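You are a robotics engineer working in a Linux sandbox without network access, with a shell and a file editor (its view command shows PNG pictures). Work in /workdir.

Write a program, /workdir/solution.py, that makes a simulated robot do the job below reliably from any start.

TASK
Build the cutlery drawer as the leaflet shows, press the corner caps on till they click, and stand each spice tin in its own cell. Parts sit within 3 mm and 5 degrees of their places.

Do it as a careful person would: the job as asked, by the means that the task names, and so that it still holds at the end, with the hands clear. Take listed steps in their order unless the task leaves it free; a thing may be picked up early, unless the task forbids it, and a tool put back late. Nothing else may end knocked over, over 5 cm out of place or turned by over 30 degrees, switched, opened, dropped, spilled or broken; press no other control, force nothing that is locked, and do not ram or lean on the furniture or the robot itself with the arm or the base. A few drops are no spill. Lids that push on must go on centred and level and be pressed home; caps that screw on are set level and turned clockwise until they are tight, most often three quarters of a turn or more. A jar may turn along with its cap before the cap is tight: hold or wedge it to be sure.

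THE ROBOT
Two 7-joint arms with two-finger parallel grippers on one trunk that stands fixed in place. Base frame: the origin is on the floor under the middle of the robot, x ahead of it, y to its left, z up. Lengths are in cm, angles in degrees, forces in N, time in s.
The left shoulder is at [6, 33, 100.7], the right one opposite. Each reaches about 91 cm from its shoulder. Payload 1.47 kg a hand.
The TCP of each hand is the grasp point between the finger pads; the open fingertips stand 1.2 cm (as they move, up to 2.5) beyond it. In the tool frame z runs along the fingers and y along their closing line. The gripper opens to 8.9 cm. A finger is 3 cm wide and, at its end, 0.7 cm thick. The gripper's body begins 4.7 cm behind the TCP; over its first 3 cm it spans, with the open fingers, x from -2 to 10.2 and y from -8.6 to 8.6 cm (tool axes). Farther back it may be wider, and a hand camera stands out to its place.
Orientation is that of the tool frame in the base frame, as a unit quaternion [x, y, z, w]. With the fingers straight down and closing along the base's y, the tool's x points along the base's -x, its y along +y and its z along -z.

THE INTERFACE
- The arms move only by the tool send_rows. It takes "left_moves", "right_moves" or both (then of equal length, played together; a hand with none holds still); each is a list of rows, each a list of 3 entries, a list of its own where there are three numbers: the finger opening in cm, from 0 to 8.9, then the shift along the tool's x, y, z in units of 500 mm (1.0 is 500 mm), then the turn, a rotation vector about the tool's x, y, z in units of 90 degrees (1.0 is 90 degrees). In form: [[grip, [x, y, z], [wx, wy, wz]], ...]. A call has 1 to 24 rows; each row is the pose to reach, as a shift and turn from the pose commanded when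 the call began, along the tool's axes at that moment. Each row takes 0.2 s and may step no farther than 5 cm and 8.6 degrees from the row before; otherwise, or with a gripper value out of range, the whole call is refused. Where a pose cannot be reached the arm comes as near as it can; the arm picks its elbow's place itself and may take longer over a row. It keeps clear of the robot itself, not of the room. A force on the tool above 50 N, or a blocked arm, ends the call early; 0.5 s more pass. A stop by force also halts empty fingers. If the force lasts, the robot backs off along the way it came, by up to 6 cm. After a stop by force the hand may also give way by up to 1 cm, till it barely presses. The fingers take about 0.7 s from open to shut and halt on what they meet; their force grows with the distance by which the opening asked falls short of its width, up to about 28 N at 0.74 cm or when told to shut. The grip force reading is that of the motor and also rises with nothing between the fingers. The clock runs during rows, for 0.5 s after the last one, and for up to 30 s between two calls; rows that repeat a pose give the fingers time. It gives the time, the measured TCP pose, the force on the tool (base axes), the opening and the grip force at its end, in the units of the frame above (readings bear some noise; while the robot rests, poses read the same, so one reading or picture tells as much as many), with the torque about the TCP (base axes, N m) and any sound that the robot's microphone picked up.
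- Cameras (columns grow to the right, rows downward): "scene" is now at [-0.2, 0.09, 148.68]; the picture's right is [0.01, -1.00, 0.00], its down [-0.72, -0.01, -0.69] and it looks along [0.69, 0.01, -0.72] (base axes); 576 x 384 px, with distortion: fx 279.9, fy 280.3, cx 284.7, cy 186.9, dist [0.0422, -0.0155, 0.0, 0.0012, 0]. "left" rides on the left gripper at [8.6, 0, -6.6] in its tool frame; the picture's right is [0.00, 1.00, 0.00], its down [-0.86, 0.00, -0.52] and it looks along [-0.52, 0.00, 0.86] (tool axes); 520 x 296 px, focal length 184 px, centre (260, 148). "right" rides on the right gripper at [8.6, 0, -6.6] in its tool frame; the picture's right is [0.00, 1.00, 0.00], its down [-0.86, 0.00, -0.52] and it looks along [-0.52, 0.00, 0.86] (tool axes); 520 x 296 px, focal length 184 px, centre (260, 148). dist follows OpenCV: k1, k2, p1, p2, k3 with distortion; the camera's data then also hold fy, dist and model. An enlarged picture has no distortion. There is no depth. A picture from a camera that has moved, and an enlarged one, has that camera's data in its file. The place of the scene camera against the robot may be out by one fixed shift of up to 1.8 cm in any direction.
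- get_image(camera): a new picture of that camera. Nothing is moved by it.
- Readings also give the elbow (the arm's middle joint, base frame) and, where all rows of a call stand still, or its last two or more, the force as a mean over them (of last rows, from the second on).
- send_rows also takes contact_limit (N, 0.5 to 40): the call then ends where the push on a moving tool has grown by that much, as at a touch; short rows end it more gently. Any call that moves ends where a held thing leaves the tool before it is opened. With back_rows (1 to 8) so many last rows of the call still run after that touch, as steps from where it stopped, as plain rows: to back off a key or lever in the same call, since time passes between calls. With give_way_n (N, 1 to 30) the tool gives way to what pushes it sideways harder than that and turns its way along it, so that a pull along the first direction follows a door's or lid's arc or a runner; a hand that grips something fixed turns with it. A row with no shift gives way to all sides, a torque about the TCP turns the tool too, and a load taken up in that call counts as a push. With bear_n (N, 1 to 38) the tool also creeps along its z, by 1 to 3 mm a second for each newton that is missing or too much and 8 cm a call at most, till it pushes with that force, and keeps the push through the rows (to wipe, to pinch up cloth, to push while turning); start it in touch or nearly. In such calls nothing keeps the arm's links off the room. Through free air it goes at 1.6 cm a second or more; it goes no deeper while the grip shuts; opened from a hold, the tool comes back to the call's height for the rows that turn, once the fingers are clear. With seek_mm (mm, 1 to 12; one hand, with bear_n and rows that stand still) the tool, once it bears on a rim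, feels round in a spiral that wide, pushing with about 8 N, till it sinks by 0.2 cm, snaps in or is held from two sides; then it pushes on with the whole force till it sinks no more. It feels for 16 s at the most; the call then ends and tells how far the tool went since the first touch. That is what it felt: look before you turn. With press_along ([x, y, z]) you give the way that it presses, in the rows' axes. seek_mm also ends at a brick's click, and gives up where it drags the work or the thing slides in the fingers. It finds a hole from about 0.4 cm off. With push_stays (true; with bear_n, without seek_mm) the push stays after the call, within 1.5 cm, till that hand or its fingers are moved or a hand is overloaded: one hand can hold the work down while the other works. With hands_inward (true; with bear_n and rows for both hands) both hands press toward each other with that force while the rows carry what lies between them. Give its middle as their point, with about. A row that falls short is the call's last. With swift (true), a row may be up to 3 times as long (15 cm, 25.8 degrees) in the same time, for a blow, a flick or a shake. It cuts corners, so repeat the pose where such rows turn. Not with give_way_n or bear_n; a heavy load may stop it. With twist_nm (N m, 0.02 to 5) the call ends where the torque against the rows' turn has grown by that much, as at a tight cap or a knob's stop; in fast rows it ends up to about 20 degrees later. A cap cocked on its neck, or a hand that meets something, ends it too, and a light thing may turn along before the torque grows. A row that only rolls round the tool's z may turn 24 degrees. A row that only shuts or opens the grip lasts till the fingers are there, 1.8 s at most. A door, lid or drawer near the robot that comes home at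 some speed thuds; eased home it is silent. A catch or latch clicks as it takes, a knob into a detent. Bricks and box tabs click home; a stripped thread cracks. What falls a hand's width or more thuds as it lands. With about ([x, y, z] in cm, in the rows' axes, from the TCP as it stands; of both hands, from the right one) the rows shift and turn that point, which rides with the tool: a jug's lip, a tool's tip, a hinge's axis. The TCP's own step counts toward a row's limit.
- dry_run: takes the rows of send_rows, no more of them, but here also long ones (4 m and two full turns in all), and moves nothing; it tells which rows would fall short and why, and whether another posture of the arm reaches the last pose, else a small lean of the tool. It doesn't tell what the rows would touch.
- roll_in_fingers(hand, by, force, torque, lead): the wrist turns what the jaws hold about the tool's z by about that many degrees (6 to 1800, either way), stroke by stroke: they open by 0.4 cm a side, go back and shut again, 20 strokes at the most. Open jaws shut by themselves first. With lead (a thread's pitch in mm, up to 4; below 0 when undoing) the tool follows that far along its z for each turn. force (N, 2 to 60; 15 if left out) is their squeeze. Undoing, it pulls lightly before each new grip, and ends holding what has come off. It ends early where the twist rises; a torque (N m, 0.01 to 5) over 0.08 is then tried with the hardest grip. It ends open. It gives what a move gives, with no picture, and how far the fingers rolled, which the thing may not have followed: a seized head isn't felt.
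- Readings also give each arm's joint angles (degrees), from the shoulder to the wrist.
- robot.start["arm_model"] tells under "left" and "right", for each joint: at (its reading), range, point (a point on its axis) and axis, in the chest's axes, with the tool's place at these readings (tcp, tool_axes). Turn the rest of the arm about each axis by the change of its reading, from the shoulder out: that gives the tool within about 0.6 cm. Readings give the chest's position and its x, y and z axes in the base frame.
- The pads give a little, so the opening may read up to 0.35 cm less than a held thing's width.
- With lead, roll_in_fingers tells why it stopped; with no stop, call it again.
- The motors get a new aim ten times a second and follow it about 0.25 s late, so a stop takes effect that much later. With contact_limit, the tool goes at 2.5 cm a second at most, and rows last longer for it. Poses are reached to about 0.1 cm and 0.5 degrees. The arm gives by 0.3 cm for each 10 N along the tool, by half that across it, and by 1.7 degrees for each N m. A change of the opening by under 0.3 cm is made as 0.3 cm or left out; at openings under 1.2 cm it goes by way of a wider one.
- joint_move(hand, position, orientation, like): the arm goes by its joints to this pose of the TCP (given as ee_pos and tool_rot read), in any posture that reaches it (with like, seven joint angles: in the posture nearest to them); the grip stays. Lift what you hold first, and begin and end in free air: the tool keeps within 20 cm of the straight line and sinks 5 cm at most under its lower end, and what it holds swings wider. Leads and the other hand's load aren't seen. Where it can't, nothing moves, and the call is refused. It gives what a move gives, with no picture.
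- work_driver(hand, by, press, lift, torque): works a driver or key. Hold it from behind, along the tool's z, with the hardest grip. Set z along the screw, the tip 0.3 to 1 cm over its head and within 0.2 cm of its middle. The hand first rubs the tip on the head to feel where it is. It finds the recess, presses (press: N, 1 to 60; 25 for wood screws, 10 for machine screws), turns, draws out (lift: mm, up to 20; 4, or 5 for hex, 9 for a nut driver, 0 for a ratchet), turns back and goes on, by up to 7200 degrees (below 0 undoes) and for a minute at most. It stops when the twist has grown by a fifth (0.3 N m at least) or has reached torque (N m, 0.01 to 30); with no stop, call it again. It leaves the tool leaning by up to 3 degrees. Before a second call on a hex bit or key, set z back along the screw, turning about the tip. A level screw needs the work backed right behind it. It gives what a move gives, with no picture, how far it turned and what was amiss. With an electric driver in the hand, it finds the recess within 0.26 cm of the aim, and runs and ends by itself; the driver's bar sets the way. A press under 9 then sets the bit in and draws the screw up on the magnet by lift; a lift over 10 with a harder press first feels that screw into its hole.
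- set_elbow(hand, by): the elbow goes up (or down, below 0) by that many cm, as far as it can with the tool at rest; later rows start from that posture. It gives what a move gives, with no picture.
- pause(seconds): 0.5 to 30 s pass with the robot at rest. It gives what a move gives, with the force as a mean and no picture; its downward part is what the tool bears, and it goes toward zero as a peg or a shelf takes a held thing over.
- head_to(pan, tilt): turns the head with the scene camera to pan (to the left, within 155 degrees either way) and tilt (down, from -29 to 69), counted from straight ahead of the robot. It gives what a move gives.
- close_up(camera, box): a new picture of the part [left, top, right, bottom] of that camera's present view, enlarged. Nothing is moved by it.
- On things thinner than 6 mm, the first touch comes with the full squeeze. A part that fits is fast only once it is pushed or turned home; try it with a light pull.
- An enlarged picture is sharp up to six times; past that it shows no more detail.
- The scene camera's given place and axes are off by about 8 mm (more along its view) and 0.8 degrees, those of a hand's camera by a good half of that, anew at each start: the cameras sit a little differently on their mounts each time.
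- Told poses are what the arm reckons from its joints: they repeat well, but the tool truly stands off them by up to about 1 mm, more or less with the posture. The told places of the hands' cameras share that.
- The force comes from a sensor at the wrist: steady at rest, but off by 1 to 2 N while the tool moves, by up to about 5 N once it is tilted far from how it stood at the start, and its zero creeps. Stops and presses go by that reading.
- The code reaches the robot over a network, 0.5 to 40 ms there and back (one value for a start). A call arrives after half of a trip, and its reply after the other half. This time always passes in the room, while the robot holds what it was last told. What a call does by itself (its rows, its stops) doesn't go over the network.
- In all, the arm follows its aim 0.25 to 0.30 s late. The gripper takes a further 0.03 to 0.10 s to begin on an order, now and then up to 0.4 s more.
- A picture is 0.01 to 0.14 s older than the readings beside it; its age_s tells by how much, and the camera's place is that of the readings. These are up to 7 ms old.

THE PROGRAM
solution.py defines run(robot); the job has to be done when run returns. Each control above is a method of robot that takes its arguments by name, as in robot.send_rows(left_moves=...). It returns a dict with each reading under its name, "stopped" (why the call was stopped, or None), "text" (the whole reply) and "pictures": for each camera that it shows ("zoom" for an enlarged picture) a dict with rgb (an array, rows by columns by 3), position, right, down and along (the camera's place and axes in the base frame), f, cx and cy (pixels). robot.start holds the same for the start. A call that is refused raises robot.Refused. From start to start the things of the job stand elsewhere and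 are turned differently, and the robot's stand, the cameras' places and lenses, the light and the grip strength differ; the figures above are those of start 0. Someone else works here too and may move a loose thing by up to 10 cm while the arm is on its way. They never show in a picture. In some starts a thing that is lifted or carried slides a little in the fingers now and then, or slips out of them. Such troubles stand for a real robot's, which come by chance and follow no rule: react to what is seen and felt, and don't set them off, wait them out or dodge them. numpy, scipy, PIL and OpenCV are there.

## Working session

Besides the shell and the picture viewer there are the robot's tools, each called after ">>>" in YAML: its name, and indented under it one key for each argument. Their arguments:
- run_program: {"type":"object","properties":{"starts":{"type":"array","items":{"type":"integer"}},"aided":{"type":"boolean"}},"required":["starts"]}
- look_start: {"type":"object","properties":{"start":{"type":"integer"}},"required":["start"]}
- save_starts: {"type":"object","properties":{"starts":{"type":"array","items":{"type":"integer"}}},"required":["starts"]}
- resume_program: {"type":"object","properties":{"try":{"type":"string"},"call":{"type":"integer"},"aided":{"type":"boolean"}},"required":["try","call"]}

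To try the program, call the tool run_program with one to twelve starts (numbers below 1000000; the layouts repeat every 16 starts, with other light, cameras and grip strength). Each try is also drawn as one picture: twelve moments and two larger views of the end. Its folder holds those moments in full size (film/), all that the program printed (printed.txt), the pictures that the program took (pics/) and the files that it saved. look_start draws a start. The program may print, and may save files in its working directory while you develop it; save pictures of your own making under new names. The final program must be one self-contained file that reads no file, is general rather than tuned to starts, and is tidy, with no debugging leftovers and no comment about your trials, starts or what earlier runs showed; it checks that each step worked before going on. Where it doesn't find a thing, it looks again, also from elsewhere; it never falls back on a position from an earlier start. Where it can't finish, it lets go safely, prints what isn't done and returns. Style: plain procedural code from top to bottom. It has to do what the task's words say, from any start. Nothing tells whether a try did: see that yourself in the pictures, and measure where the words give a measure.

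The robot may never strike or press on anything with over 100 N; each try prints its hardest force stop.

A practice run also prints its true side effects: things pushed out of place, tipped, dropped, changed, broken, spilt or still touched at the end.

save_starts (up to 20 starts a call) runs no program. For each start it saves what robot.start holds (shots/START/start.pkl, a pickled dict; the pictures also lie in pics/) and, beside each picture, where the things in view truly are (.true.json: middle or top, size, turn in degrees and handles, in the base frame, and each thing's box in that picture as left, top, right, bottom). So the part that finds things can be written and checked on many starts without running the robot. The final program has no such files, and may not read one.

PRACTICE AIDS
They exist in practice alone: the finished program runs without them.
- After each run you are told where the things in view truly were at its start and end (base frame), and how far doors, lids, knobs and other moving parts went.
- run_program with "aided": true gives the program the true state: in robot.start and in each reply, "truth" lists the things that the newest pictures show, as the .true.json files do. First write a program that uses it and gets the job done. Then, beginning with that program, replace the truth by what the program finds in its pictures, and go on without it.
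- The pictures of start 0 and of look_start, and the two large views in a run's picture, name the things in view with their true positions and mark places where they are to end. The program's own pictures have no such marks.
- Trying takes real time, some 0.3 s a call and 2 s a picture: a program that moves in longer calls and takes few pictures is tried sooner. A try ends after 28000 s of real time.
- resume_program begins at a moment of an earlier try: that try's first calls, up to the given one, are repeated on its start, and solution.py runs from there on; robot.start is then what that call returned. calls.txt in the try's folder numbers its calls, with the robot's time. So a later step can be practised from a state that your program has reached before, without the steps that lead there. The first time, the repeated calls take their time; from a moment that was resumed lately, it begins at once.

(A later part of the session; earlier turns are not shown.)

```bash
cd /workdir && cat src/c_motion.py src/d_look.py
```

```text
# ---------------------------------------------------------------- moving the arms

CRUISE = 17.5       # TCP height over the table at which a hand clears everything
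state = {}          # the robot, its latest readings and all that has been found out so far


class Setback(Exception):
    """A step did not work; it may be tried again."""


def call(control, **arguments):
    try:
        reply = getattr(state["robot"], control)(**arguments)
    except state["robot"].Refused as refusal:
        raise Setback(f"{control} was refused: {refusal}") from refusal
    state["reading"].update(reply)
    state["heard"] += [line for line in reply["text"].splitlines() if line.startswith("heard")]
    dbg_call(control, arguments, reply)  #DBG
    return reply


def reading(hand, name):
    return np.array(state["reading"][f"{hand}_{name}"], float)


def hand_pose(hand):
    pose = frame(*reading(hand, "ee_pos"))
    pose[:3, :3] = Rotation.from_quat(reading(hand, "tool_rot")).as_matrix()
    return pose


def aim(hand):
    return state["aim"][hand]


def shoulder(hand):
    return np.add(state["reading"]["chest position"], state["reading"]["arm_model"][hand]["point"][0])


def strain(hand, pose):
    """How awkward a pose is for the arm; infinite where it is out of reach."""
    flange = pose[:3, 3] - 24.7 * pose[:3, 2] - shoulder(hand)
    along = flange @ pose[:3, 2]
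    wrist = np.hypot(along, np.sqrt(flange @ flange - along ** 2) - 7.6)
    turn = abs(wrapped(yaw_of(pose) - np.degrees(np.arctan2(flange[1], flange[0]))))
    if not 24 < wrist < 64.3 or turn > 125 or pose[1, 3] * SIDE[hand] < -20:
        return np.inf
    return max(0, wrist - 57) ** 2 / 8 + max(0, 44 - wrist) ** 2 / 40 + max(0, turn - 70) ** 2 / 500


def line(start, goal, pace=4.5):
    """Poses on the straight way to the goal, in steps that begin and end gently."""
    shift, angles = goal[:3, 3] - start[:3, 3], tool_angles(start)
    turn = tool_angles(goal) - angles
    count = int(np.ceil(max(np.linalg.norm(shift) / pace, np.linalg.norm(turn) / 7.5, 1)))
    steps = np.cumsum([1] if count == 1 else [0.5] + [1] * (count - 1) + [0.5]) / count
    return [tool_pose(start[:3, 3] + s * shift, *(angles + s * turn)) for s in steps]


def follow(paths, **options):
    """Plays paths of equal length with one hand or both, and keeps track of each arm's aim.
    Tells why they stopped early, if they did."""
    length = min(len(path) for path in paths.values())
    for begin in range(0, length, 24):
        moves = {}
        for hand, path in paths.items():
            steps = [difference(aim(hand), pose) for pose in path[begin:begin + 24]]
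            moves[f"{hand}_moves"] = [[state["opening"][hand], list(s[:3] / 50), list(s[3:] / 90)] for s in steps]
        reply = call("send_rows", **moves, **options)
        stopped = reply["stopped"]
        for hand, path in paths.items():
            rows = [aim(hand)] + path[begin:begin + 24]
            if "out of reach" in reply["text"] and not is_near(rows[-1], hand_pose(hand), 0.5, 2):
                state["aim"][hand], stopped = hand_pose(hand), "out of reach"
            elif "on the row's line" in reply["text"]:
                state["aim"][hand] = nearest_on(rows, reading(hand, "ee_pos"))
            else:
                state["aim"][hand] = hand_pose(hand) if "commanded pose" in reply["text"] else rows[-1]
            dbg_aim(hand, len(rows) - 1)  #DBG
        if stopped:
            return stopped
    return None


def nearest_on(path, point):
    poses = []
    for start, end in zip(path, path[1:]):
        step = end[:3, 3] - start[:3, 3]
        poses.append(frame(*step * np.clip((point - start[:3, 3]) @ step / (step @ step + 1e-9), 0, 1)) @ start)
    return min(poses, key=lambda pose: np.linalg.norm(pose[:3, 3] - point))


def glide(hand, *goals, by_way_of=(), pace=4.5, rest=0, **options):
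    """Goes straight from goal to goal; the arm takes aims in whole millimetres."""
    path = [aim(hand), *by_way_of]
    for goal in goals:
        path += line(path[-1], frame(*(goal[:3, 3].round(1) - goal[:3, 3])) @ goal, pace)
    return follow({hand: path[1:] + path[-1:] * rest}, **options)


def move(hand, *goals, **options):
    """A move through free air, which nothing should stop."""
    stopped = glide(hand, *goals, **options)
    if stopped:
        raise Setback(f"the {hand} arm was stopped: {stopped}")


def trim(hand, goal, **options):
    """Moves to a goal nearby and takes out what is left of the error there."""
    move(hand, goal, rest=2, **options)
    for _ in range(2):
        error = goal[:3, 3] - reading(hand, "ee_pos")
        if abs(error).max() > 0.085:
            move(hand, frame(*0.7 * error * (abs(error) > 0.085)) @ aim(hand), rest=1)
    if not is_near(hand_pose(hand), goal, 0.4, 1.6):
        raise Setback(f"the {hand} arm does not reach its goal")


def set_opening(hand, opening):
    state["opening"][hand] = opening
    glide(hand, rest=2)


def at_cruise(pose):
    return raised(pose, max(0, state["table"] + CRUISE - pose[2, 3]))


def untangle(hand):
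    """Brings the arm back to its plain posture, elbow up, where it has wound away from that."""
    joints = np.abs(reading(hand, "joint angles"))
    if max(joints[0], joints[2], joints[4]) < 105 and joints[6] < 130:
        return
    move(hand, at_cruise(aim(hand)), tool_pose([58, 38 * SIDE[hand], state["table"] + 28], 0, 10))
    go_home(hand)


def go_home(hand):
    home = tool_pose([58, 40 * SIDE[hand], hand_pose(hand)[2, 3]], 0, 10)
    call("joint_move", hand=hand, position=list(home[:3, 3]), like=[0, 0, 0, 115, 0, 55, 0],
         orientation=list(Rotation.from_matrix(home[:3, :3]).as_quat()))
    state["aim"][hand] = home


def make_room(hand, goal):
    if hand_pose(OTHER[hand])[1, 3] * -SIDE[hand] < 28 + max(0, goal[1, 3] * -SIDE[hand]):
        park(OTHER[hand])


def correct_aim(hand):
    """Stops shift the arm's own aim a little, so in free air the one kept here is drawn toward the measured pose."""
    if not is_near(aim(hand), hand_pose(hand), 1, 4):
        raise Setback(f"the {hand} arm does not reach its goal")
    state["aim"][hand] = aim(hand) @ twist(np.clip(0.3 * difference(aim(hand), hand_pose(hand)), -0.3, 0.3))


def travel(hand, goal, opening):
    """Takes an empty hand up to a clear height, across and down to the goal."""
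    make_room(hand, goal)
    if opening != state["opening"][hand] and hand_pose(hand)[2, 3] < state["table"] + CRUISE - 4:
        move(hand, at_cruise(aim(hand)))
    state["opening"][hand] = opening
    low = [at_cruise(pose) for pose in (aim(hand), goal) if pose[2, 3] < state["table"] + CRUISE - 0.5]
    move(hand, *low, goal, rest=4)
    correct_aim(hand)


def park(hand):
    move(hand, at_cruise(aim(hand)), tool_pose([60, 46 * SIDE[hand], state["table"] + 25], 0, 15))


# ---------------------------------------------------------------- finding things
# A thing is a dict with its kind and pose. state["loose"] lists those that wait on the table,
# state["built"] holds those in the drawer by name, with poses in the frame of its floor.

RACK_BASE = 0.4
RACK_BOXES = np.array([(-6, 6, -2.1, 2.1, -RACK_BASE, 1.6)])
LEVEL = (0.01, 0.01)
CELL = 0.125
ON_FLOOR = np.float32([-0.3, -0.3, -0.4])
STORES = [("right", ("rail", "divider")), ("right", tuple(TIN_YS)),
          ("left", ("long wall", "short wall")), ("left", ("post", "cap"))]
LOOKOUTS = [(68, 23), (68, 31), (57, 38), (70, 42), (85, 36), (55, 24), (84, 22), (60, 49), (78, 49)]


def take_picture(hand, points=None, margin=1.0):
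    """A picture by the hand's camera; with points, one enlarged round them."""
    if points is None:
        shot = call("get_image", camera=hand)["pictures"][hand]
    else:
        lens = state["lens"][hand]
        size = np.array(lens["rgb"].shape[1::-1], float)
        view = {"camera": hand_pose(hand) @ state["mount"][hand], "f": lens["f"], "centre": [lens["cx"], lens["cy"]]}
        spread = np.reshape(points, (-1, 1, 3)) + margin * np.vstack([np.eye(3), -np.eye(3)])
        pixels = np.clip(project(view, spread).reshape(-1, 2), 0, size)
        half = size / 2 * np.clip((np.ptp(pixels, axis=0) / size).max(), 1 / 5, 0.9)
        middle = np.clip((pixels.min(axis=0) + pixels.max(axis=0)) / 2, half, size - half)
        shot = call("close_up", camera=hand, box=np.r_[middle - half, middle + half].tolist())["pictures"]["zoom"]
    tool = hand_pose(hand)
    axes = np.array([shot["right"], shot["down"], shot["along"]]).T
    tool[:3, :3] = Rotation.from_matrix(axes @ CAMERA_MOUNT[:3, :3].T).as_matrix()
    return {"rgb": np.asarray(shot["rgb"], np.float32), "f": shot["f"],
            "centre": np.array([shot["cx"], shot["cy"]]) - 0.5, "camera": tool @ state["mount"][hand],
            "fingers": (tool, gripper_boxes(reading(hand, "opening")))}


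def look_down(hand, x, y, height, heading=0.0):
    """Puts the camera at a height over a spot of the table, or as near as the arm gets, for a picture."""
    options = []
    for back in (0, 3, 6, 10, 15, 25):
        for tilt in range(22, 56, 3):
            pose = tool_pose([0, 0, 0], heading, tilt)
            toward = shoulder(hand)[:2] - [x, y]
            spot = np.r_[[x, y] + back * toward / np.linalg.norm(toward), state["table"] + height]
            pose[:3, 3] = spot - (pose @ CAMERA_MOUNT)[:3, 3]
            options.append((strain(hand, pose) + back + abs(tilt - 31) / 5, pose))
    travel(hand, min(options, key=first)[1], WIDE_OPEN)
    return take_picture(hand)


def find_floor(hand):
    """The rough pose of the bare drawer floor; its known size tells the table's height."""
    for x, y in ((60, 0), (62, 14), (56, -12), (72, 5)):
        move(hand, tool_pose([x, y * SIDE[hand], 102], 0, 28), rest=2)
        picture = take_picture(hand)
        eye = picture["camera"][:3, 3]
        places = [place for depth in np.geomspace(27, 52, 27)
                  for place in search(picture, "floor", eye[2] - depth, range(-21, 22, 3), eye, 17, 1, cell=0.5)]
        _, pose = max(places, key=first, default=(0, frame()))
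        pose, share = fit([picture], SHAPES["floor"]["outline"], [], pose, (1, 1, 1, 1, 1, 3), 1.2)
        dbg("floor", max(p[0] for p in places), show(pose), share)  #DBG
        if share > 0.7:
            return frame(*pose[:3, 3], yaw_of(pose))
    raise Setback("the drawer floor was not found")


def calibrate(hand, floor):
    """Finds how the camera sits on the hand, and the floor's exact pose, from several views of the floor."""
    form, pictures = SHAPES["floor"], []
    for aside, heading, tilt, distance in ((17, 0, 31, 26), (5, 25, 22, 28), (0, 0, 6, 27), (0, -25, 46, 26),
                                           (-15, 0, 31, 26), (0, -60, 28, 23), (0, -90, 14, 27), (0, -90, 40, 27)):
        pose = tool_pose([0, 0, 0], heading * SIDE[hand], tilt)
        pose[:3, 3] = moved(floor, [-1, aside * SIDE[hand], FLOOR_TOP]) - moved(pose @ CAMERA_MOUNT, [0, 0, distance])
        if strain(hand, pose) < np.inf:
            travel(hand, pose, 1.5)
            pictures.append(take_picture(hand))

    def views(values):
        return [dict(p, camera=p["fingers"][0] @ CAMERA_MOUNT @ twist(values[:6])) for p in pictures]

    def errors(values):
        return np.concatenate([edge_errors(p, frame(*values[6:]), t) for p, t in zip(views(values), traces)])

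    values = np.r_[np.zeros(6), floor[:3, 3], yaw_of(floor)]
    for reach in (18, 9, 4, 2, 2):
        traces = [trace_edges(p, frame(*values[6:]), form["outline"], reach, [], form["tint"]) for p in views(values)]
        values = least_squares(errors, values, loss="cauchy", f_scale=reach / 6).x
    dbg("calibrate", hand, values, np.median(abs(errors(values))), len(pictures))  #DBG
    if len(pictures) < 4 or np.median(abs(errors(values))) > 0.4:
        raise Setback(f"the {hand} camera's views of the drawer floor disagree")
    state["mount"][hand] = CAMERA_MOUNT @ twist(values[:6])
    state["drawer"] = frame(*values[6:])
    state["table"] = state["table as seen"][hand] = values[8]


def drawer_solids(*without):
    return [(state["drawer"] @ part["pose"], SHAPES[part["kind"]]["boxes"])
            for name, part in state["built"].items() if name not in without]


def obstacles(without=None):
    loose = [(thing["pose"], SHAPES[thing["kind"]]["boxes"]) for thing in state["loose"] if thing is not without]
    return loose + [(pose, RACK_BOXES) for pose in state["racks"]] + drawer_solids()


def cells_of(points):
    return np.clip((points[..., :2] + [0, 80]) / CELL, 0, 160 / CELL - 1).astype(np.int32)


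def relief_of(solids, spread):
    """A map of the height of the table and the solids on it, these made wider or slimmer by spread."""
    relief = np.full((int(160 / CELL),) * 2, state["table"], np.float32)
    blocks = [moved(pose, box_points(box, np.inf)) for pose, boxes in solids for box in boxes]
    for corners in sorted(blocks, key=lambda corners: corners[:, 2].max()):
        cv2.fillConvexPoly(relief, cv2.convexHull(cells_of(corners)), corners[:, 2].max())
    brush = cv2.getStructuringElement(cv2.MORPH_ELLIPSE, (2 * round(abs(spread) / CELL) + 1,) * 2)
    return (cv2.dilate if spread > 0 else cv2.erode)(relief, brush)


def ground(relief, points):
    cells = cells_of(points)
    return relief[cells[..., 1], cells[..., 0]]


def colour_fits(picture, kind, pose):
    """Whether the top of a lid or cap has the colour of its kind."""
    spots = [(x, y, SHAPES[kind]["height"]) for x in (-0.8, 0, 0.8) for y in (-0.8, 0, 0.8)]
    red, green, blue = np.median(colours_at(picture, project(picture, moved(pose, spots))[None])[0], axis=0) + 10
    if kind == "cap" or kind in TIN_YS: dbg("   colour", kind, np.array([red, green, blue]))  #DBG
    dark = green < 1.09 * (red + blue) / 2 and 0.72 < red / blue < 1.42 and green < 165
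    return {"paprika": red > 1.7 * green, "turmeric": green > 1.6 * blue and green < red < 1.6 * green,
            "basil": green > 1.35 * max(red, blue), "pepper": dark, "cap": dark}.get(kind, True)


def measure(hand, kind, guess, reach, slack, solids=(), wide=None):
    """Fits a part in enlarged pictures, of a board's two halves or of a small part as a whole."""
    form = SHAPES[kind]
    points = form["edges"][:, :3]
    if kind in BOARDS:
        wide = wide or take_picture(hand)
        marks = points[abs(form["edges"][:, 4]) > 0.9]
        marks = marks[in_sight(wide, moved(guess, marks), solids)]
        ends = marks[[marks[:, 0].argmin(), marks[:, 0].argmax()]] if len(marks) else []
        pictures = [wide] + [take_picture(hand, moved(guess, end), 4.0) for end in ends]
    else:
        pictures = [take_picture(hand, moved(guess, points), 0.6 + reach)]
    edges = telling_edges(kind, guess, pictures[0])
    pose, share = fit(pictures, edges, form["boxes"], guess, slack, reach, solids)
    edges = form["outline"] if kind == "post" else edges
    shares = []
    for across in (False, True):
        traces = [trace_edges(p, pose, edges[(abs(edges[:, 4]) > 0.7) == across],
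                              max(3, 1.3 * ROUNDING * scale_of(p, pose, edges)), [(pose, form["boxes"]), *solids])
                  for p in pictures]
        shares.append(sum(t[3].sum() for t in traces) / max(sum(len(t[3]) for t in traces), 4))
    dbg_fit(kind, pictures, dict(form, edges=edges), guess, pose, share, shares, solids)  #DBG
    return pose, min(*shares, share + 0.1 * (kind not in BOARDS)) * colour_fits(pictures[-1], kind, pose)


def measure_standing(hand, kind, guess, reach, wide=None):
    slack = (0.4, 0.2, 0.005, 1.5, 0.02, 1) if kind in BOARDS else (0.6, 0.6, 0.04, *LEVEL, 8)
    return measure(hand, kind, guess, reach, slack, wide=wide)


def scan(hand, kinds, x, y, radius):
    """Looks down on a spot and renews the list of the loose things of these kinds round it."""
    picture = look_down(hand, x, y, 31 if kinds[0] in BOARDS else 27)
    candidates = []
    for kind in kinds:
        foot = state["table as seen"][hand]
        if kind in BOARDS:
            places = search(picture, kind, foot + RACK_BASE, np.arange(-4, 4.1, 0.5), (x, y), radius, 4)
        else:
            yaws = range(0, SHAPES[kind]["period"], 10)
            places = search(picture, kind, foot, yaws, (x, y), radius, 2 if kind in TIN_YS else 5)
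            places = [place for place in places if not over_drawer(place[1][:3, 3], 0)]
            if over_drawer([x, y, foot], radius):
                inside = search(picture, kind, foot + FLOOR_TOP, yaws, (x, y), radius, 6, tint=ON_FLOOR)
                places += [place for place in inside if over_drawer(place[1][:3, 3], -2.5)]
        candidates += [(score, kind, pose) for score, pose in places if score > (0.5 if kind == "post" else 0.37)]
    found = []
    for score, kind, pose in sorted(candidates, key=first, reverse=True):
        if not any(overlap(thing, pose) for thing in found):
            dbg("  candidate", kind, score, show(pose))  #DBG
            pose, share = measure_standing(hand, kind, pose, 0.3 if kind in BOARDS else 0.5, picture)
            if share > 0.7:
                found.append({"kind": kind, "pose": pose})
    state["loose"] = found + [thing for thing in state["loose"]
                              if not any(overlap(thing, new["pose"]) for new in found)
                              and not (thing["kind"] in kinds and max(abs(thing["pose"][:2, 3] - [x, y])) < 3)]
    state["racks"] += [thing["pose"] for thing in found if thing["kind"] in BOARDS
                       and all(abs(pose[1, 3] - thing["pose"][1, 3]) > 2 for pose in state["racks"])]
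    dbg("scan", x, y, [(t["kind"], show(t["pose"])) for t in found])  #DBG
    return found


def over_drawer(point, margin):
    return np.all(abs(moved(inverse(state["drawer"]), point)[:2]) < SHAPES["floor"]["boxes"][0, [1, 3]] + margin)


def overlap(thing, pose):
    half = SHAPES[thing["kind"]]["outline"][:, :2].max(axis=0)
    return np.all(abs(difference(thing["pose"], pose)[:2]) < half + 1.1)


def loose(kind):
    return [thing for thing in state["loose"] if thing["kind"] == kind]


def slots(hand):
    """Where boards stand or stood in the rack on a hand's side."""
    return [pose for pose in state["racks"] if pose[1, 3] * SIDE[hand] > 0]


def survey(hand, kinds, wanted):
    """Looks over the hand's side of the table, from one spot after another, till all wanted are seen."""
    spots = LOOKOUTS if kinds[0] in BOARDS else LOOKOUTS[2:] + LOOKOUTS[:2]
    for x, y in spots:
        if all(len(loose(kind)) >= count for kind, count in wanted.items()):
            return
        scan(hand, kinds, x, y * SIDE[hand], 7 if spots is LOOKOUTS else 12.5)


def track_drawer(hand, pictures, other_guesses=()):
    """Renews the drawer's pose from the edges of the floor and of all that stands on it."""
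    edges = []
    for part in state["built"].values():
        own = SHAPES[part["kind"]]["edges" if part["kind"] == "floor" else "outline"]
        edges.append(np.c_[moved(part["pose"], own[:, :3]), own[:, 3:] @ part["pose"][:3, :3].T])
    edges = np.vstack(edges)
    for guess in (state["drawer"], *other_guesses):
        guess = frame(*guess[:2, 3], state["table as seen"][hand], yaw_of(guess))
        solids = [(guess @ part["pose"], SHAPES[part["kind"]]["boxes"]) for part in state["built"].values()]
        seen = edges[np.any([in_sight(p, moved(guess, edges[:, :3]), solids) for p in pictures], axis=0)]
        pose, share = fit(pictures, seen, [], guess, (0.3, 0.3, 0.03, *LEVEL, 1), 0.5, held_solids(hand))
        dbg_fit("drawer", pictures, {"edges": seen, "boxes": []}, guess, pose, share, [], held_solids(hand))  #DBG
        if share > 0.7:
            state["drawer"] = pose
            return
    raise Setback("the drawer is not where it was")


def held_solids(hand):
    held = state["held"].get(hand)
    return [(hand_pose(hand) @ held["pose"], SHAPES[held["kind"]]["boxes"])] if held else []
```

```bash
cd /workdir && cat src/e_handle.py
```

```text
# ---------------------------------------------------------------- choosing a grip

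GRIP_SPOTS = {"long wall": (0, -2, -4), "rail": (0, -2, -4, -5.5), "short wall": (0, -2, -3.5), "divider": (2.2,)}


def grip_width(kind):
    return 2 * SHAPES[kind]["outline"][:, 1].max().round(2)


def grasp(kind, heading, tilt, along, lowest):
    """The tool's pose in a part's frame, with the fingers' lowest corner at the given height."""
    pose = tool_pose([0, 0, 0], 0, tilt)
    pose[:3, 3] = [along - pose[0, 2], 0, lowest - moved(pose, [-1.5, 0, fingertip(grip_width(kind))])[2]]
    return frame(yaw=heading) @ pose


@lru_cache
def grasps(kind):
    """All ways to hold a standing part, each with a cost. The camera must see a board's notch or end."""
    if kind in BOARDS:
        return [(1.5 * abs(along) + abs(tilt - 36) / 5, grasp(kind, 0, tilt, along, 2.9))
                for along in GRIP_SPOTS[kind] for tilt in range(36, 55, 3)]
    spots = {"post": [(0, 0, 3.0), (4, 0, 4.2)], "cap": [(0, 0, 0.3), (4, 0.8, 0.6)]}.get(kind, [(0, 0, 6.3)])
    return [(cost + abs(tilt - 22) / 15, grasp(kind, heading, tilt, along, lowest)) for cost, along, lowest in spots
            for heading in range(0, 360, 15 if kind in TIN_YS else 90) for tilt in range(0, 71, 5)]


def clearance(pose, opening, solids):
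    """The least distance between the gripper and the solids, as far as it is under 1 cm."""
    points = moved(pose, gripper_points(opening))
    points = points[points[:, 2] < state["table"] + 11]
    least = 1.0
    for solid, boxes in solids:
        local = (points - solid[:3, 3]) @ solid[:3, :3]
        near = local[np.all((local > boxes[:, ::2].min(axis=0) - 1) & (local < boxes[:, 1::2].max(axis=0) + 1), axis=1)]
        outside = np.maximum(np.maximum(boxes[:, ::2] - near[:, None], near[:, None] - boxes[:, 1::2]), 0)
        least = np.linalg.norm(outside, axis=2).min(initial=least)
    return least


def best_grip(hand, kind, start, targets, solids):
    """The least awkward way to take a part at start and put it at one of the targets, which are pairs
    of an extra cost and a pose: (cost, hand, grasp, target), with an infinite cost where there is none."""
    options = []
    for cost, grip in grasps(kind):
        cost += strain(hand, start @ grip)
        if cost < np.inf:
            options += [(cost + strain(hand, target @ grip) + extra, grip, target) for extra, target in targets]
    best, crowding = (np.inf, hand, None, None), {}
    for cost, grip, target in sorted(options, key=first):
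        for pose in (start @ grip, target @ grip):
            if cost < best[0]:
                key = (pose.round(1) + 0.0).tobytes()
                if key not in crowding:
                    room = clearance(pose, grip_width(kind) + 0.8, solids)
                    failures = sum(is_near(blocked, pose, 1, 7) for blocked in state["blocked"])
                    crowding[key] = np.inf if room < 0.1 else 12 * max(0, 0.7 - room) + 10 * failures
                cost += crowding[key]
        if cost < best[0]:
            best = cost, hand, grip, target
    return best


def same_places(kind, pose):
    return [(0, pose @ frame(yaw=yaw)) for yaw in range(0, 360, max(SHAPES[kind]["period"], 15))]


def plan(thing, place):
    """How to bring a part to its place in the drawer: (cost, hand, grasp, target, is it the place).
    Where one grip won't do, a post or cap is first stood in the middle of the drawer floor."""
    def best(start, targets):
        return min((best_grip(hand, thing["kind"], start, targets, solids) for hand in SIDE), key=first)

    solids, places = obstacles(thing), same_places(thing["kind"], state["drawer"] @ place)
    direct = best(thing["pose"], places)
    if direct[0] > 12 and thing["kind"] in ("post", "cap"):
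        spots = [state["drawer"] @ frame(-1, 0, FLOOR_TOP, yaw) for yaw in range(0, 360, 30)]
        relay = best(thing["pose"], [(best(spot, places)[0] + 6, spot) for spot in spots])
        if relay[0] < direct[0]:
            return *relay, False
    return *direct, True


# ---------------------------------------------------------------- taking and carrying

IN_PLANE = np.array([1, 0, 1, 0, 1, 0])     # the ways in which a part can slide between the pads


def pick(hand, thing, grip):
    """Looks once more from just above a thing, takes it and lifts it."""
    kind, width = thing["kind"], grip_width(thing["kind"])
    hover = 4.5 if kind in BOARDS or kind == "post" else 3.5
    state["loose"] = [other for other in state["loose"] if other is not thing]
    state["hints"] = [thing["pose"][:2, 3]]
    travel(hand, raised(thing["pose"] @ grip, hover), width + (1.0 if kind in BOARDS else 2.0))
    pose, share = measure_standing(hand, kind, thing["pose"], 0.4)
    if share < 0.65:
        raise Setback(f"the {kind} is not where it was")
    goal = frame(*pose[:3, 3], yaw_of(pose)) @ grip
    if kind in BOARDS:
        goal[:2, 3] = (pose @ grip)[:2, 3]
    else:
        set_opening(hand, width + 0.8)
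    state["blocked"].append(goal)
    move(hand, raised(goal, hover))
    trim(hand, goal, contact_limit=6)
    set_opening(hand, 0)
    if abs(reading(hand, "opening") - width + 0.1) > 0.4:
        set_opening(hand, width + 1.2)
        raise Setback(f"the fingers did not get hold of the {kind}")
    state["blocked"].pop()
    pose = inverse(grip @ twist(difference(goal, hand_pose(hand)) * IN_PLANE))
    state["held"][hand] = {"kind": kind, "pose": pose, "width": width, "origin": goal @ inverse(grip)}
    dbg("picked", kind, reading(hand, "opening"), reading(hand, "gripper_force"))  #DBG
    move(hand, raised(aim(hand), 2), pace=1.0)


def still_holds(hand):
    return reading(hand, "opening") > 0.4


def check_hold(hand):
    """Looks whether the held part has slid down in the fingers, and renews its pose there."""
    held = state["held"][hand]
    kind, form = held["kind"], SHAPES[held["kind"]]
    mark = [{"divider": 12.8, "short wall": RAIL_X}.get(kind, DIVIDER_YS[0]), 0, WALL_HEIGHT]
    points, margin = (mark, 2.5) if kind in BOARDS else (form["skin"], 1.2)
    picture = take_picture(hand, moved(hand_pose(hand) @ held["pose"], points), margin)
    pose = picture["fingers"][0] @ held["pose"]
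    fits = [(*fit([picture], telling_edges(kind, pose, picture), form["boxes"], pose @ frame(z=-drop),
                  (0.02, 0.05, 0.5, 0.02, 0.02, 0.3), 0.3), drop) for drop in (0, 0.6, 1.2, 1.8)]
    seen, share, _ = max(fits, key=lambda found: found[1] - found[2] / 5)
    slide = -difference(pose, seen)[2]
    dbg_fit("held " + kind, [picture], form, pose, seen, share, [], [])  #DBG
    dbg("SLID" if slide > 0.3 else "hold", kind, slide, share)  #DBG
    if not still_holds(hand) or share < 0.5 or (kind in BOARDS and slide > 0.9):
        raise Setback(f"the {kind} has slid in the fingers")
    if share > 0.75:
        held["pose"] = held["pose"] @ inverse(pose) @ seen @ frame(z=0.1 if slide > 0.3 else slide)


def carry(hand, *goals):
    """Carries the held part to a goal. It keeps back from the table's front edge and as low as it may:
    should it slip, it has to pass under the fingers."""
    held = state["held"][hand]
    make_room(hand, goals[-1])
    way = [aim(hand)]
    for goal in goals:
        way += line(way[-1], goal, 2.8)
    relief, rows = relief_of(obstacles(), 1.6), np.arange(len(way))
    heights = np.full(len(way), -np.inf)
    heights[[0, -1]] = way[0][2, 3], way[-1][2, 3]
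    for row in rows:
        inland = state["drawer"][0, 3] - 6 - (way[row] @ held["pose"])[0, 3]
        way[row] = frame(np.clip(inland, 0, min(row, rows[-1] - row))) @ way[row]
        gripper = moved(way[row], gripper_points(held["width"]))
        part = moved(way[row] @ held["pose"], SHAPES[held["kind"]]["skin"])
        lifts = (np.max(ground(relief, gripper) + 1 - gripper[:, 2]),
                 ground(relief, part).max() + np.ptp(part[:, 2]) + 0.5 - gripper[:, 2].min())
        heights[row] = max(heights[row], way[row][2, 3] + max(lifts))
    heights = np.minimum(np.maximum.accumulate(heights), np.maximum.accumulate(heights[::-1])[::-1])
    heights = np.max(heights - 2.5 * abs(rows - rows[:, None]), axis=1)
    way = [raised(pose, height - pose[2, 3]) for pose, height in zip(way, heights)]
    move(hand, goals[-1], by_way_of=line(aim(hand), way[0], 3.5) + way[1:], pace=3.5, rest=4)
    correct_aim(hand)


def tool_for(hand, target):
    return target @ inverse(state["held"][hand]["pose"])


def release(hand):
    held = state["held"].pop(hand)
    set_opening(hand, min(held["width"] + 0.9, WIDE_OPEN))
    move(hand, raised(aim(hand), 4.5), pace=1.5, rest=3)


def gap_to(hand, target):
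    return hand_pose(hand)[2, 3] - tool_for(hand, target)[2, 3]


def lower(hand, target, height, **options):
    """Moves the held part straight down to a height over the target."""
    return glide(hand, raised(aim(hand), tool_for(hand, target)[2, 3] + height - aim(hand)[2, 3]), **options)


def set_down(hand, target, force):
    """Lowers the held part till it bears on something. Tells how far above the target it then is."""
    if gap_to(hand, target) < 0.7 or not lower(hand, target, 0.5, pace=0.35, contact_limit=force):
        lower(hand, target, -0.3 - 0.05 * force, pace=0.1, contact_limit=force)
    dbg("set_down", gap_to(hand, target), reading(hand, "wrist_force"))  #DBG
    return gap_to(hand, target)


def sweep(hand, centre, away, size):
    """Rubs the held part to and fro on what it bears on, so that it finds the gap."""
    loop = np.array([(0.4 * away, 0, 0), (0.6 * away, 1, 0), (0.6 * away, -1, 0), (0, 0, 0)])
    shifts = moved(frame(yaw=yaw_of(centre)), loop * size)
    move(hand, *[frame(*shift) @ centre for shift in shifts], pace=0.2, rest=2)


def put_back(hand):
    """Stands the held part where it was taken from, to be gripped afresh."""
    held = state["held"][hand]
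    move(hand, raised(at_cruise(aim(hand)), 3 * (held["kind"] in BOARDS)), pace=1.5)
    carry(hand, at_cruise(tool_for(hand, held["origin"])))
    trim(hand, raised(tool_for(hand, held["origin"]), 5))
    if set_down(hand, held["origin"], 8) > 0.8 and held["kind"] in BOARDS:
        sweep(hand, raised(aim(hand), -0.2), 0, 0.35)
        set_down(hand, held["origin"], 10)
    release(hand)
```

```bash
cd /workdir && cat src/f_steps.py src/g_run.py src/z_dbg.py
```

```text
# ---------------------------------------------------------------- the leaflet's steps

DRAWER_X, DRAWER_YAW = 64.8, 9


def get_ready():
    """Brings both hands to their sides with the cameras ahead, and finds the drawer floor with each."""
    for hand in SIDE:
        now = hand_pose(hand)
        shift = [48, 40 * SIDE[hand], 106] - now[:3, 3]
        follow({hand: [frame(*(shift * s)) @ now for s in np.linspace(0, 1, int(np.linalg.norm(shift) / 4) + 2)]})
    for hand in SIDE:
        go_home(hand)
    state["drawer"] = find_floor("left")
    state["table"] = state["drawer"][2, 3]
    calibrate("left", state["drawer"])
    seen_from_left = state["drawer"]
    calibrate("right", seen_from_left)
    if not is_near(seen_from_left, state["drawer"], 0.5, 0.8):
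        raise Setback("the two cameras disagree about the drawer floor")


def draw_floor_near():
    """Slides the floor by its two front pegs to where both arms reach its back, midway between the racks."""
    grips = {hand: tool_pose([-PEG_X, PEG_Y * side, FLOOR_TOP + 3.1], 0, 0) for hand, side in SIDE.items()}
    for hand in SIDE:
        park(hand)
    for hand in SIDE:
        state["opening"][hand] = 3.0
        move(hand, at_cruise(state["drawer"] @ grips[hand]), raised(state["drawer"] @ grips[hand], 5), rest=3)
    track_drawer("right", [take_picture("right")])
    start = state["drawer"]
    middle = np.mean([min((pose[1, 3] for pose in slots(hand)), key=abs) for hand in SIDE])
    shift = np.array([min(0, DRAWER_X - start[0, 3]), middle - start[1, 3]])
    for hand in SIDE:
        trim(hand, start @ grips[hand], contact_limit=6)
    for hand in SIDE:
        set_opening(hand, 0)
    way = [frame(*shift * s) @ start @ frame(yaw=(DRAWER_YAW - yaw_of(start)) * s) for s in np.linspace(0, 1, 20)]
    if all(abs(reading(hand, "opening") - 0.75) < 0.3 for hand in SIDE):
        follow({hand: [pose @ grips[hand] for pose in way] for hand in SIDE}, contact_limit=20)
    left, right = (hand_pose(hand)[:2, 3] for hand in SIDE)
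    yaw = np.degrees(np.arctan2(*(left - right)[::-1])) - 90
    state["drawer"] = frame(*(left + right) / 2, state["table"], yaw) @ frame(PEG_X)
    for hand in SIDE:
        set_opening(hand, 3.0)
        move(hand, at_cruise(aim(hand)))
    view_drawer("right")
    if not is_near(way[-1], state["drawer"], 1.2, 3):
        raise Setback("the floor did not follow the hands")


def view_drawer(hand):
    """Looks down on the drawer and finds it again, also where it has been moved."""
    picture = look_down(hand, *state["drawer"][:2, 3] - [1, 0], 32, yaw_of(state["drawer"]))
    places = search(picture, "floor", state["table"], yaw_of(state["drawer"]) + np.arange(-30, 31, 2),
                    state["drawer"][:2, 3], 14, 1, cell=0.4)
    guesses = [pose @ frame(x, y) for _, pose in places for x in (0, -1.5, 1.5) for y in (0, -1.5, 1.5)]
    track_drawer(hand, [picture], guesses)


def leaflet():
    """The leaflet's steps in their order: a name, the kind of part and its place on the drawer floor."""
    def corners(kind, z):
        return [(f"{name} {kind}", kind, frame(sx * PEG_X, sy * PEG_Y, z, yaw))
                for name, (sx, sy, yaw) in CORNERS.items()]

    return (corners("post", FLOOR_TOP)
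            + [("back wall", "long wall", frame(PEG_X, 0, FLOOR_TOP, -90)),
               ("front wall", "long wall", frame(-PEG_X, 0, FLOOR_TOP, -90)),
               ("right wall", "short wall", frame(0, -PEG_Y, FLOOR_TOP)),
               ("left wall", "short wall", frame(0, PEG_Y, FLOOR_TOP))]
            + corners("cap", FLOOR_TOP + POST_HEIGHT)
            + [("cross rail", "rail", frame(RAIL_X, 0, FLOOR_TOP, 90))]
            + [(f"{name} divider", "divider", frame(0, y, FLOOR_TOP))
               for name, y in zip(("left", "middle", "right"), DIVIDER_YS)]
            + [(f"{kind} tin", kind, frame((RAIL_X + PEG_X) / 2, y, FLOOR_TOP)) for kind, y in TIN_YS.items()])


def choose(kind, place):
    """The loose part of a kind that is handiest for a place, freshly seen with its neighbours.
    One that has ended up in the drawer comes first."""
    finder, kinds = next((hand, kinds) for hand, kinds in STORES if kind in kinds)
    wanted = sum(step[1] == kind and step[0] not in state["built"] for step in leaflet())
    while state["hints"] and len(loose(kind)) < wanted:
        scan(finder, kinds, *state["hints"].pop(0), 7 if kind in BOARDS else 13)
    survey(finder, kinds, {kind: 1})
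    if not loose(kind):
        raise Setback(f"no {kind} was found")
    thing = min(loose(kind), key=lambda thing: plan(thing, place)[0] - 100 * over_drawer(thing["pose"][:3, 3], 0))
    if over_drawer(thing["pose"][:3, 3], 0) or kind in BOARDS:
        return thing
    spot = thing["pose"][:2, 3]
    found = [other for other in scan(finder, kinds, *spot, 12.5) if other["kind"] == kind]
    if not found:
        raise Setback(f"the {kind} is not where it was")
    return min(found, key=lambda other: np.linalg.norm(other["pose"][:2, 3] - spot))


def fetch(kind, place):
    """Takes a part with a grip that serves for its place. Tells the hand, and the place as turned to suit it."""
    thing = choose(kind, place)
    for _ in range(4):
        cost, hand, grip, target, final = plan(thing, place)
        if cost == np.inf:
            break
        dbg("plan", kind, show(thing["pose"]), cost, hand, grip[:3, 3], tool_angles(thing["pose"] @ grip), tool_angles(target @ grip), final)  #DBG
        untangle(hand)
        pick(hand, thing, grip)
        if final:
            return hand, inverse(state["drawer"]) @ target
        carry(hand, raised(tool_for(hand, target), 3))
        check_hold(hand)
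        trim(hand, raised(tool_for(hand, target), 1.5))
        set_down(hand, target, 4)
        release(hand)
        thing = {"kind": kind, "pose": target}
        state["loose"].append(thing)
    raise Setback(f"no grip reaches the {kind}")


def line_up(hand, place, height):
    """Carries the held part over its place, measures both there and brings it to a height over it."""
    kind, target = state["held"][hand]["kind"], state["drawer"] @ place
    lookout = raised(tool_for(hand, target), height + (3 if kind in BOARDS else 1))
    if kind in ("post", "cap"):
        axes = frame(yaw=yaw_of(lookout))[:3, :3]
        lookout[:3, 3] += axes @ (np.sign((state["drawer"] - target)[:3, 3] @ axes) * [2.5, 5, 0])
    turning_point = frame(np.clip(0, *state["drawer"][0, 3] - lookout[0, 3] + [-5, 2])) @ lookout
    carry(hand, *[turning_point] * (kind in BOARDS), lookout)
    check_hold(hand)
    ahead = moved(target, [SHAPES[kind]["outline"][:, 0].max() * (kind in BOARDS), 0, height - 1])
    track_drawer(hand, [take_picture(hand), take_picture(hand, ahead, 4.0)])
    target = state["drawer"] @ place
    move(hand, raised(tool_for(hand, target), height + 0.7))
    trim(hand, raised(tool_for(hand, target), height))
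    dbg("lined up", difference(raised(target, height), hand_pose(hand) @ state["held"][hand]["pose"]))  #DBG
    return target


def locate(hand, name, kind, place):
    """How far a part in the drawer is off its place."""
    slack = (0.15, 0.1, 0.05, 0.1, 0.1, 0.3) if kind in BOARDS else (0.2, 0.2, 0.1, 0.1, 0.1, 6)
    pose, share = measure(hand, kind, state["drawer"] @ place, 0.3, slack, drawer_solids(name))
    dbg("locate", name, difference(state["drawer"] @ place, pose), share)  #DBG
    if share < 0.6 or not is_near(state["drawer"] @ place, pose, 0.4, 10):
        raise Setback("it is not seen in its place")
    return difference(state["drawer"] @ place, pose)


def load(hand):
    return np.r_[reading(hand, "wrist_force"), reading(hand, "wrist_torque")]


def ease_down(hand, target, heights):
    """Steps the held part down, finely round the heights at which it has to enter a gap. It yields to
    a push from the side; where it bears on a rim, it is swept to and fro till it drops in."""
    free, kind = load(hand), state["held"][hand]["kind"]
    fine = [height + step for height in heights for step in (0.05, -0.15, -0.35, -0.55)]
    coarse = [level for level in np.arange(0.6, heights[0] + 0.7, 0.6 if kind in BOARDS else 2.0)
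              if min(abs(level - np.array(fine))) > 0.25]
    sweeps = 0
    for level in sorted(fine + coarse, reverse=True):
        if level < 0.45:
            return
        lower(hand, target, level, pace=0.6, contact_limit=15, rest=2)
        for attempt in range(4):
            felt = load(hand) - free
            far_end = felt[3:] @ aim(hand)[:3, 1] * (kind in BOARDS)
            dbg("   ease", gap_to(hand, target), felt[:3] @ target[:3, :3], felt[3:] @ target[:3, :3], (hand_pose(hand) - tool_for(hand, target))[:2, 3] @ target[:2, :2], attempt)  #DBG
            if felt[2] < 2.5 and (felt[2] < 0.5 or abs(far_end) < 0.12):
                break
            sweeps += 1
            if attempt == 3 or sweeps > 3 + 2 * len(heights):
                raise Setback("it does not go in")
            centre = frame(*0.1 * np.sign(felt[:2]) * (abs(felt[:2]) > 0.6 * felt[2])) @ aim(hand)
            away = -np.sign(far_end) if abs(far_end) > 0.03 * felt[2] else (-1) ** sweeps
            sweep(hand, centre, away, 0.35 + 0.1 * attempt)
        if abs(felt[:2]).max() > 1.5:
            move(hand, frame(*0.1 * np.sign(felt[:2]) * (abs(felt[:2]) > 1.5)) @ aim(hand))


ENTRY_HEIGHTS = {"post": [PEG_HEIGHT - 0.3], "cap": [STUD_TOP - POST_HEIGHT],
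                 "long wall": [POST_HEIGHT], "short wall": [POST_HEIGHT], "rail": [WALL_HEIGHT, 1.9],
                 "divider": [WALL_HEIGHT, 2.9, 1.9], **dict.fromkeys(TIN_YS, [WALL_HEIGHT])}


def clicked():
    return any("snap" in sound or "click" in sound for sound in state["heard"])


def press(hand, free):
    """Pushes down harder and harder, yielding to the sides, till a click is heard; then eases off."""
    start = aim(hand)
    for _ in range(15):
        felt = load(hand) - free
        dbg("   press", reading(hand, "ee_pos"), felt)  #DBG
        if clicked() or felt[2] > 37 or glide(hand, frame(*felt[:2] / 20, -0.45) @ aim(hand), rest=1):
            break
    glide(hand, start, pace=1.0)


def press_with_fingertips(hand, point):
    poses = [tool_pose(point, yaw_of(aim(hand)), tilt) @ frame(1.2, 0, -fingertip(0)) for tilt in range(10, 50, 5)]
    pose = min(poses, key=lambda pose: strain(hand, pose) + tool_angles(pose)[1] / 4)
    set_opening(hand, 0)
    move(hand, raised(pose, 2.5))
    trim(hand, raised(pose, 0.8))
    free = load(hand)
    glide(hand, raised(aim(hand), -1.5), pace=0.2, contact_limit=4)
    press(hand, free)
    move(hand, raised(aim(hand), 3), rest=3)


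def insert(hand, place):
    kind = state["held"][hand]["kind"]
    target = line_up(hand, place, ENTRY_HEIGHTS[kind][0] + (1.3 if "wall" in kind else 0.7))
    free = load(hand)
    state["heard"] = []
    ease_down(hand, target, ENTRY_HEIGHTS[kind])
    if set_down(hand, target, 6) > 0.5:
        raise Setback("it does not go all the way down")
    if kind == "cap":
        press(hand, free)
    release(hand)
    if kind == "cap" and not clicked():
        press_with_fingertips(hand, moved(target, [0, 0, SHAPES[kind]["height"]]))


def fit_part(name, kind, place):
    hand, place = fetch(kind, place)
    insert(hand, place)
    set_opening(hand, grip_width(kind) + 2.4)
    try:
        locate(hand, name, kind, place)
    except Setback:
        state["hints"] = [hand_pose(hand)[:2, 3]]
        view_drawer(hand)
        locate(hand, name, kind, place)
    state["built"][name] = {"kind": kind, "pose": place}
    state["hints"] = []


def square_corner(corner):
    """A post has some play on its peg; where it has turned, a pinch on its cap sets it square."""
    name = f"{corner} cap"
    place, width = state["built"][name]["pose"], grip_width("cap")
    pose, solids = state["drawer"] @ place, drawer_solids(name, f"{corner} post")
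    cost, hand, grip, _ = min((best_grip(hand, "cap", pose, [(0, pose)], solids) for hand in SIDE), key=first)
    if cost == np.inf:
        raise Setback("no grip reaches it")
    dbg("square", corner, cost, hand, tool_angles(pose @ grip))  #DBG
    untangle(hand)
    travel(hand, raised(pose @ grip, 4.5), width + 2.4)
    for _ in range(4):
        track_drawer(hand, [take_picture(hand)])
        if abs(locate(hand, name, "cap", place)[5]) < 2:
            return
        set_opening(hand, width + 0.8)
        trim(hand, state["drawer"] @ place @ grip, contact_limit=6)
        set_opening(hand, 0)
        set_opening(hand, width + 0.8)
        move(hand, raised(aim(hand), 4.5), pace=1.5)
        set_opening(hand, width + 2.4)
    raise Setback("it does not stay square")


def recover():
    """Frees both hands after a setback and looks where the drawer is."""
    for hand in SIDE:
        if hand in state["held"] and not still_holds(hand):
            del state["held"][hand]
            state["hints"] += [state["drawer"][:2, 3], hand_pose(hand)[:2, 3]]
            dbg("DROPPED")  #DBG
        if hand in state["held"]:
            put_back(hand)
        if "table" in state:
            move(hand, at_cruise(aim(hand)), pace=1.5)
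    if len(state["table as seen"]) == 2:
        view_drawer(min(SIDE, key=lambda hand: abs(hand_pose(hand)[1, 3])))


def achieve(name, action, *arguments):
    """Does a step, and after a setback does it again. Tells whether it worked."""
    for attempt in range(7):
        try:
            if attempt:
                recover()
            dbg_state(name)  #DBG
            action(*arguments)
            return True
        except Setback as trouble:
            print(f"{name}: {trouble}"[:90])
            dbg("SETBACK", name, trouble)  #DBG
    return False


def find_parts():
    for hand, kinds in STORES:
        survey(hand, kinds, {kind: sum(step[1] == kind for step in leaflet()) for kind in kinds})
    if not all(slots(hand) for hand in SIDE):
        raise Setback("a rack of boards was not found")


def finish():
    if state["held"]:
        recover()
    for hand in SIDE:
        park(hand)


def run(robot):
    state.clear()
    state.update({"robot": robot, "reading": dict(robot.start), "lens": robot.start.get("pictures"),
                  "opening": dict.fromkeys(SIDE, WIDE_OPEN), "mount": dict.fromkeys(SIDE, CAMERA_MOUNT),
                  "table as seen": {}, "held": {}, "loose": [], "racks": [], "heard": [], "hints": [], "blocked": [],
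                  "built": {"floor": {"kind": "floor", "pose": frame()}}})
    state["aim"] = {hand: hand_pose(hand) for hand in SIDE}
    steps = [("finding the floor", get_ready), ("finding the parts", find_parts), ("drawing the floor near", draw_floor_near)]
    steps += [(name, fit_part, name, kind, place) for name, kind, place in leaflet()]
    steps += [(f"squaring the {corner} corner", square_corner, corner) for corner in CORNERS]
    steps = dbg_resume(steps)  #DBG
    while steps and achieve(*steps[0]):
        steps.pop(0)
    achieve("clearing the hands", finish)
    print("Not done: " + ", ".join(step[0] for step in steps) if steps else "The drawer is built and filled.")

import pickle, time, os, traceback
np.set_printoptions(suppress=True, precision=2, linewidth=250)
_D = {"n": 0, "k": 0, "out": open("out.txt", "w")}
def dbg(*a):
    _D["out"].write("[%d %.0fs] " % (_D["n"], state["reading"]["time_s"]) + " ".join("%.2f" % x if isinstance(x, (float, np.floating)) else str(x) for x in a) + "\n"); _D["out"].flush()
def show(T):
    lean = np.degrees(np.arccos(min(1, T[2, 2])))
    return "(%.2f %.2f %.2f y%.1f%s)" % (*T[:3, 3], yaw_of(T), " lean%.1f" % lean if lean > .3 else "")
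_KNOWN = ("time_s", "left_", "right_", "chest", "head", "left joints", "right joints", "truth", "taken")
def dbg_call(control, arguments, reply):
    _D["n"] += 1
    if control in ("send_rows", "joint_move", "pause"):
        extra = [l for l in reply["text"].split("\n") if not l.startswith(_KNOWN)]
        if extra: dbg("   !", control, extra)
        if control == "joint_move": dbg("joint_move", arguments["hand"], reply[arguments["hand"] + "_joint angles"])
def dbg_aim(h, n):
    r = state["reading"]
    dbg("      >", h, n, reading(h, "ee_pos"), tool_angles(hand_pose(h)), "e", reading(h, "ee_pos") - aim(h)[:3, 3], tool_angles(hand_pose(h)) - tool_angles(aim(h)), r[h + "_opening"], r[h + "_wrist_force"], r[h + "_wrist_torque"], reading(h, "joint angles").round().astype(int))
    with open("aims.txt", "a") as f: print(h, *aim(h)[:3].ravel(), *hand_pose(h)[:3].ravel(), *r[h + "_wrist_force"], file=f)
def dbg_fit(kind, pictures, form, guess, pose, share, shares, solids):
    _D["k"] += 1
    dbg("   fit#%d" % _D["k"], kind, show(pose), "d", difference(guess, pose), float(share), np.array(shares))
    ims = []
    for p in pictures:
        im = np.ascontiguousarray(p["rgb"].astype(np.uint8)[..., ::-1]); P = moved(pose, form["edges"][:, :3])
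        for u, v in project(p, P[in_sight(p, P, [(pose, form["boxes"]), *solids])]):
            cv2.circle(im, (int(round(u)), int(round(v))), 1, (255, 0, 255), -1)
        cv2.putText(im, "%d %s %.2f" % (_D["k"], kind, share), (4, 14), 0, .5, (0, 0, 255)); ims.append(im)
    cv2.imwrite("fit%03d.jpg" % _D["k"], np.hstack(ims))
    with open("fit%03d.pkl" % _D["k"], "wb") as f:
        pickle.dump((kind, [dict(p, rgb=cv2.imencode(".jpg", p["rgb"].astype(np.uint8), [1, 97])[1]) for p in pictures], form, guess, pose, solids), f)
def dbg_state(tag=""):
    dbg("STATE saved", tag)
    pickle.dump({k: v for k, v in state.items() if k not in ("robot", "reading")} | {"arm_model": state["reading"]["arm_model"]}, open("state%d.pkl" % _D["n"], "wb"))

RESUME = None
def dbg_resume(steps):
    if not RESUME: return steps
    old = pickle.load(open("/workdir/runs/%s/state%d.pkl" % RESUME, "rb")); _D["n"] = RESUME[1]
    state["reading"]["arm_model"] = old.pop("arm_model"); state.update(old)
    return [s for s in steps[3:] if s[0] not in state["built"]][:STEPS]
STEPS = 99
def dbg_leaflet():
    z = call("close_up", camera="scene", box=[180, 40, 396, 184])["pictures"]["zoom"]
    cv2.imwrite("leaflet.png", np.asarray(z["rgb"], np.uint8)[..., ::-1])
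```

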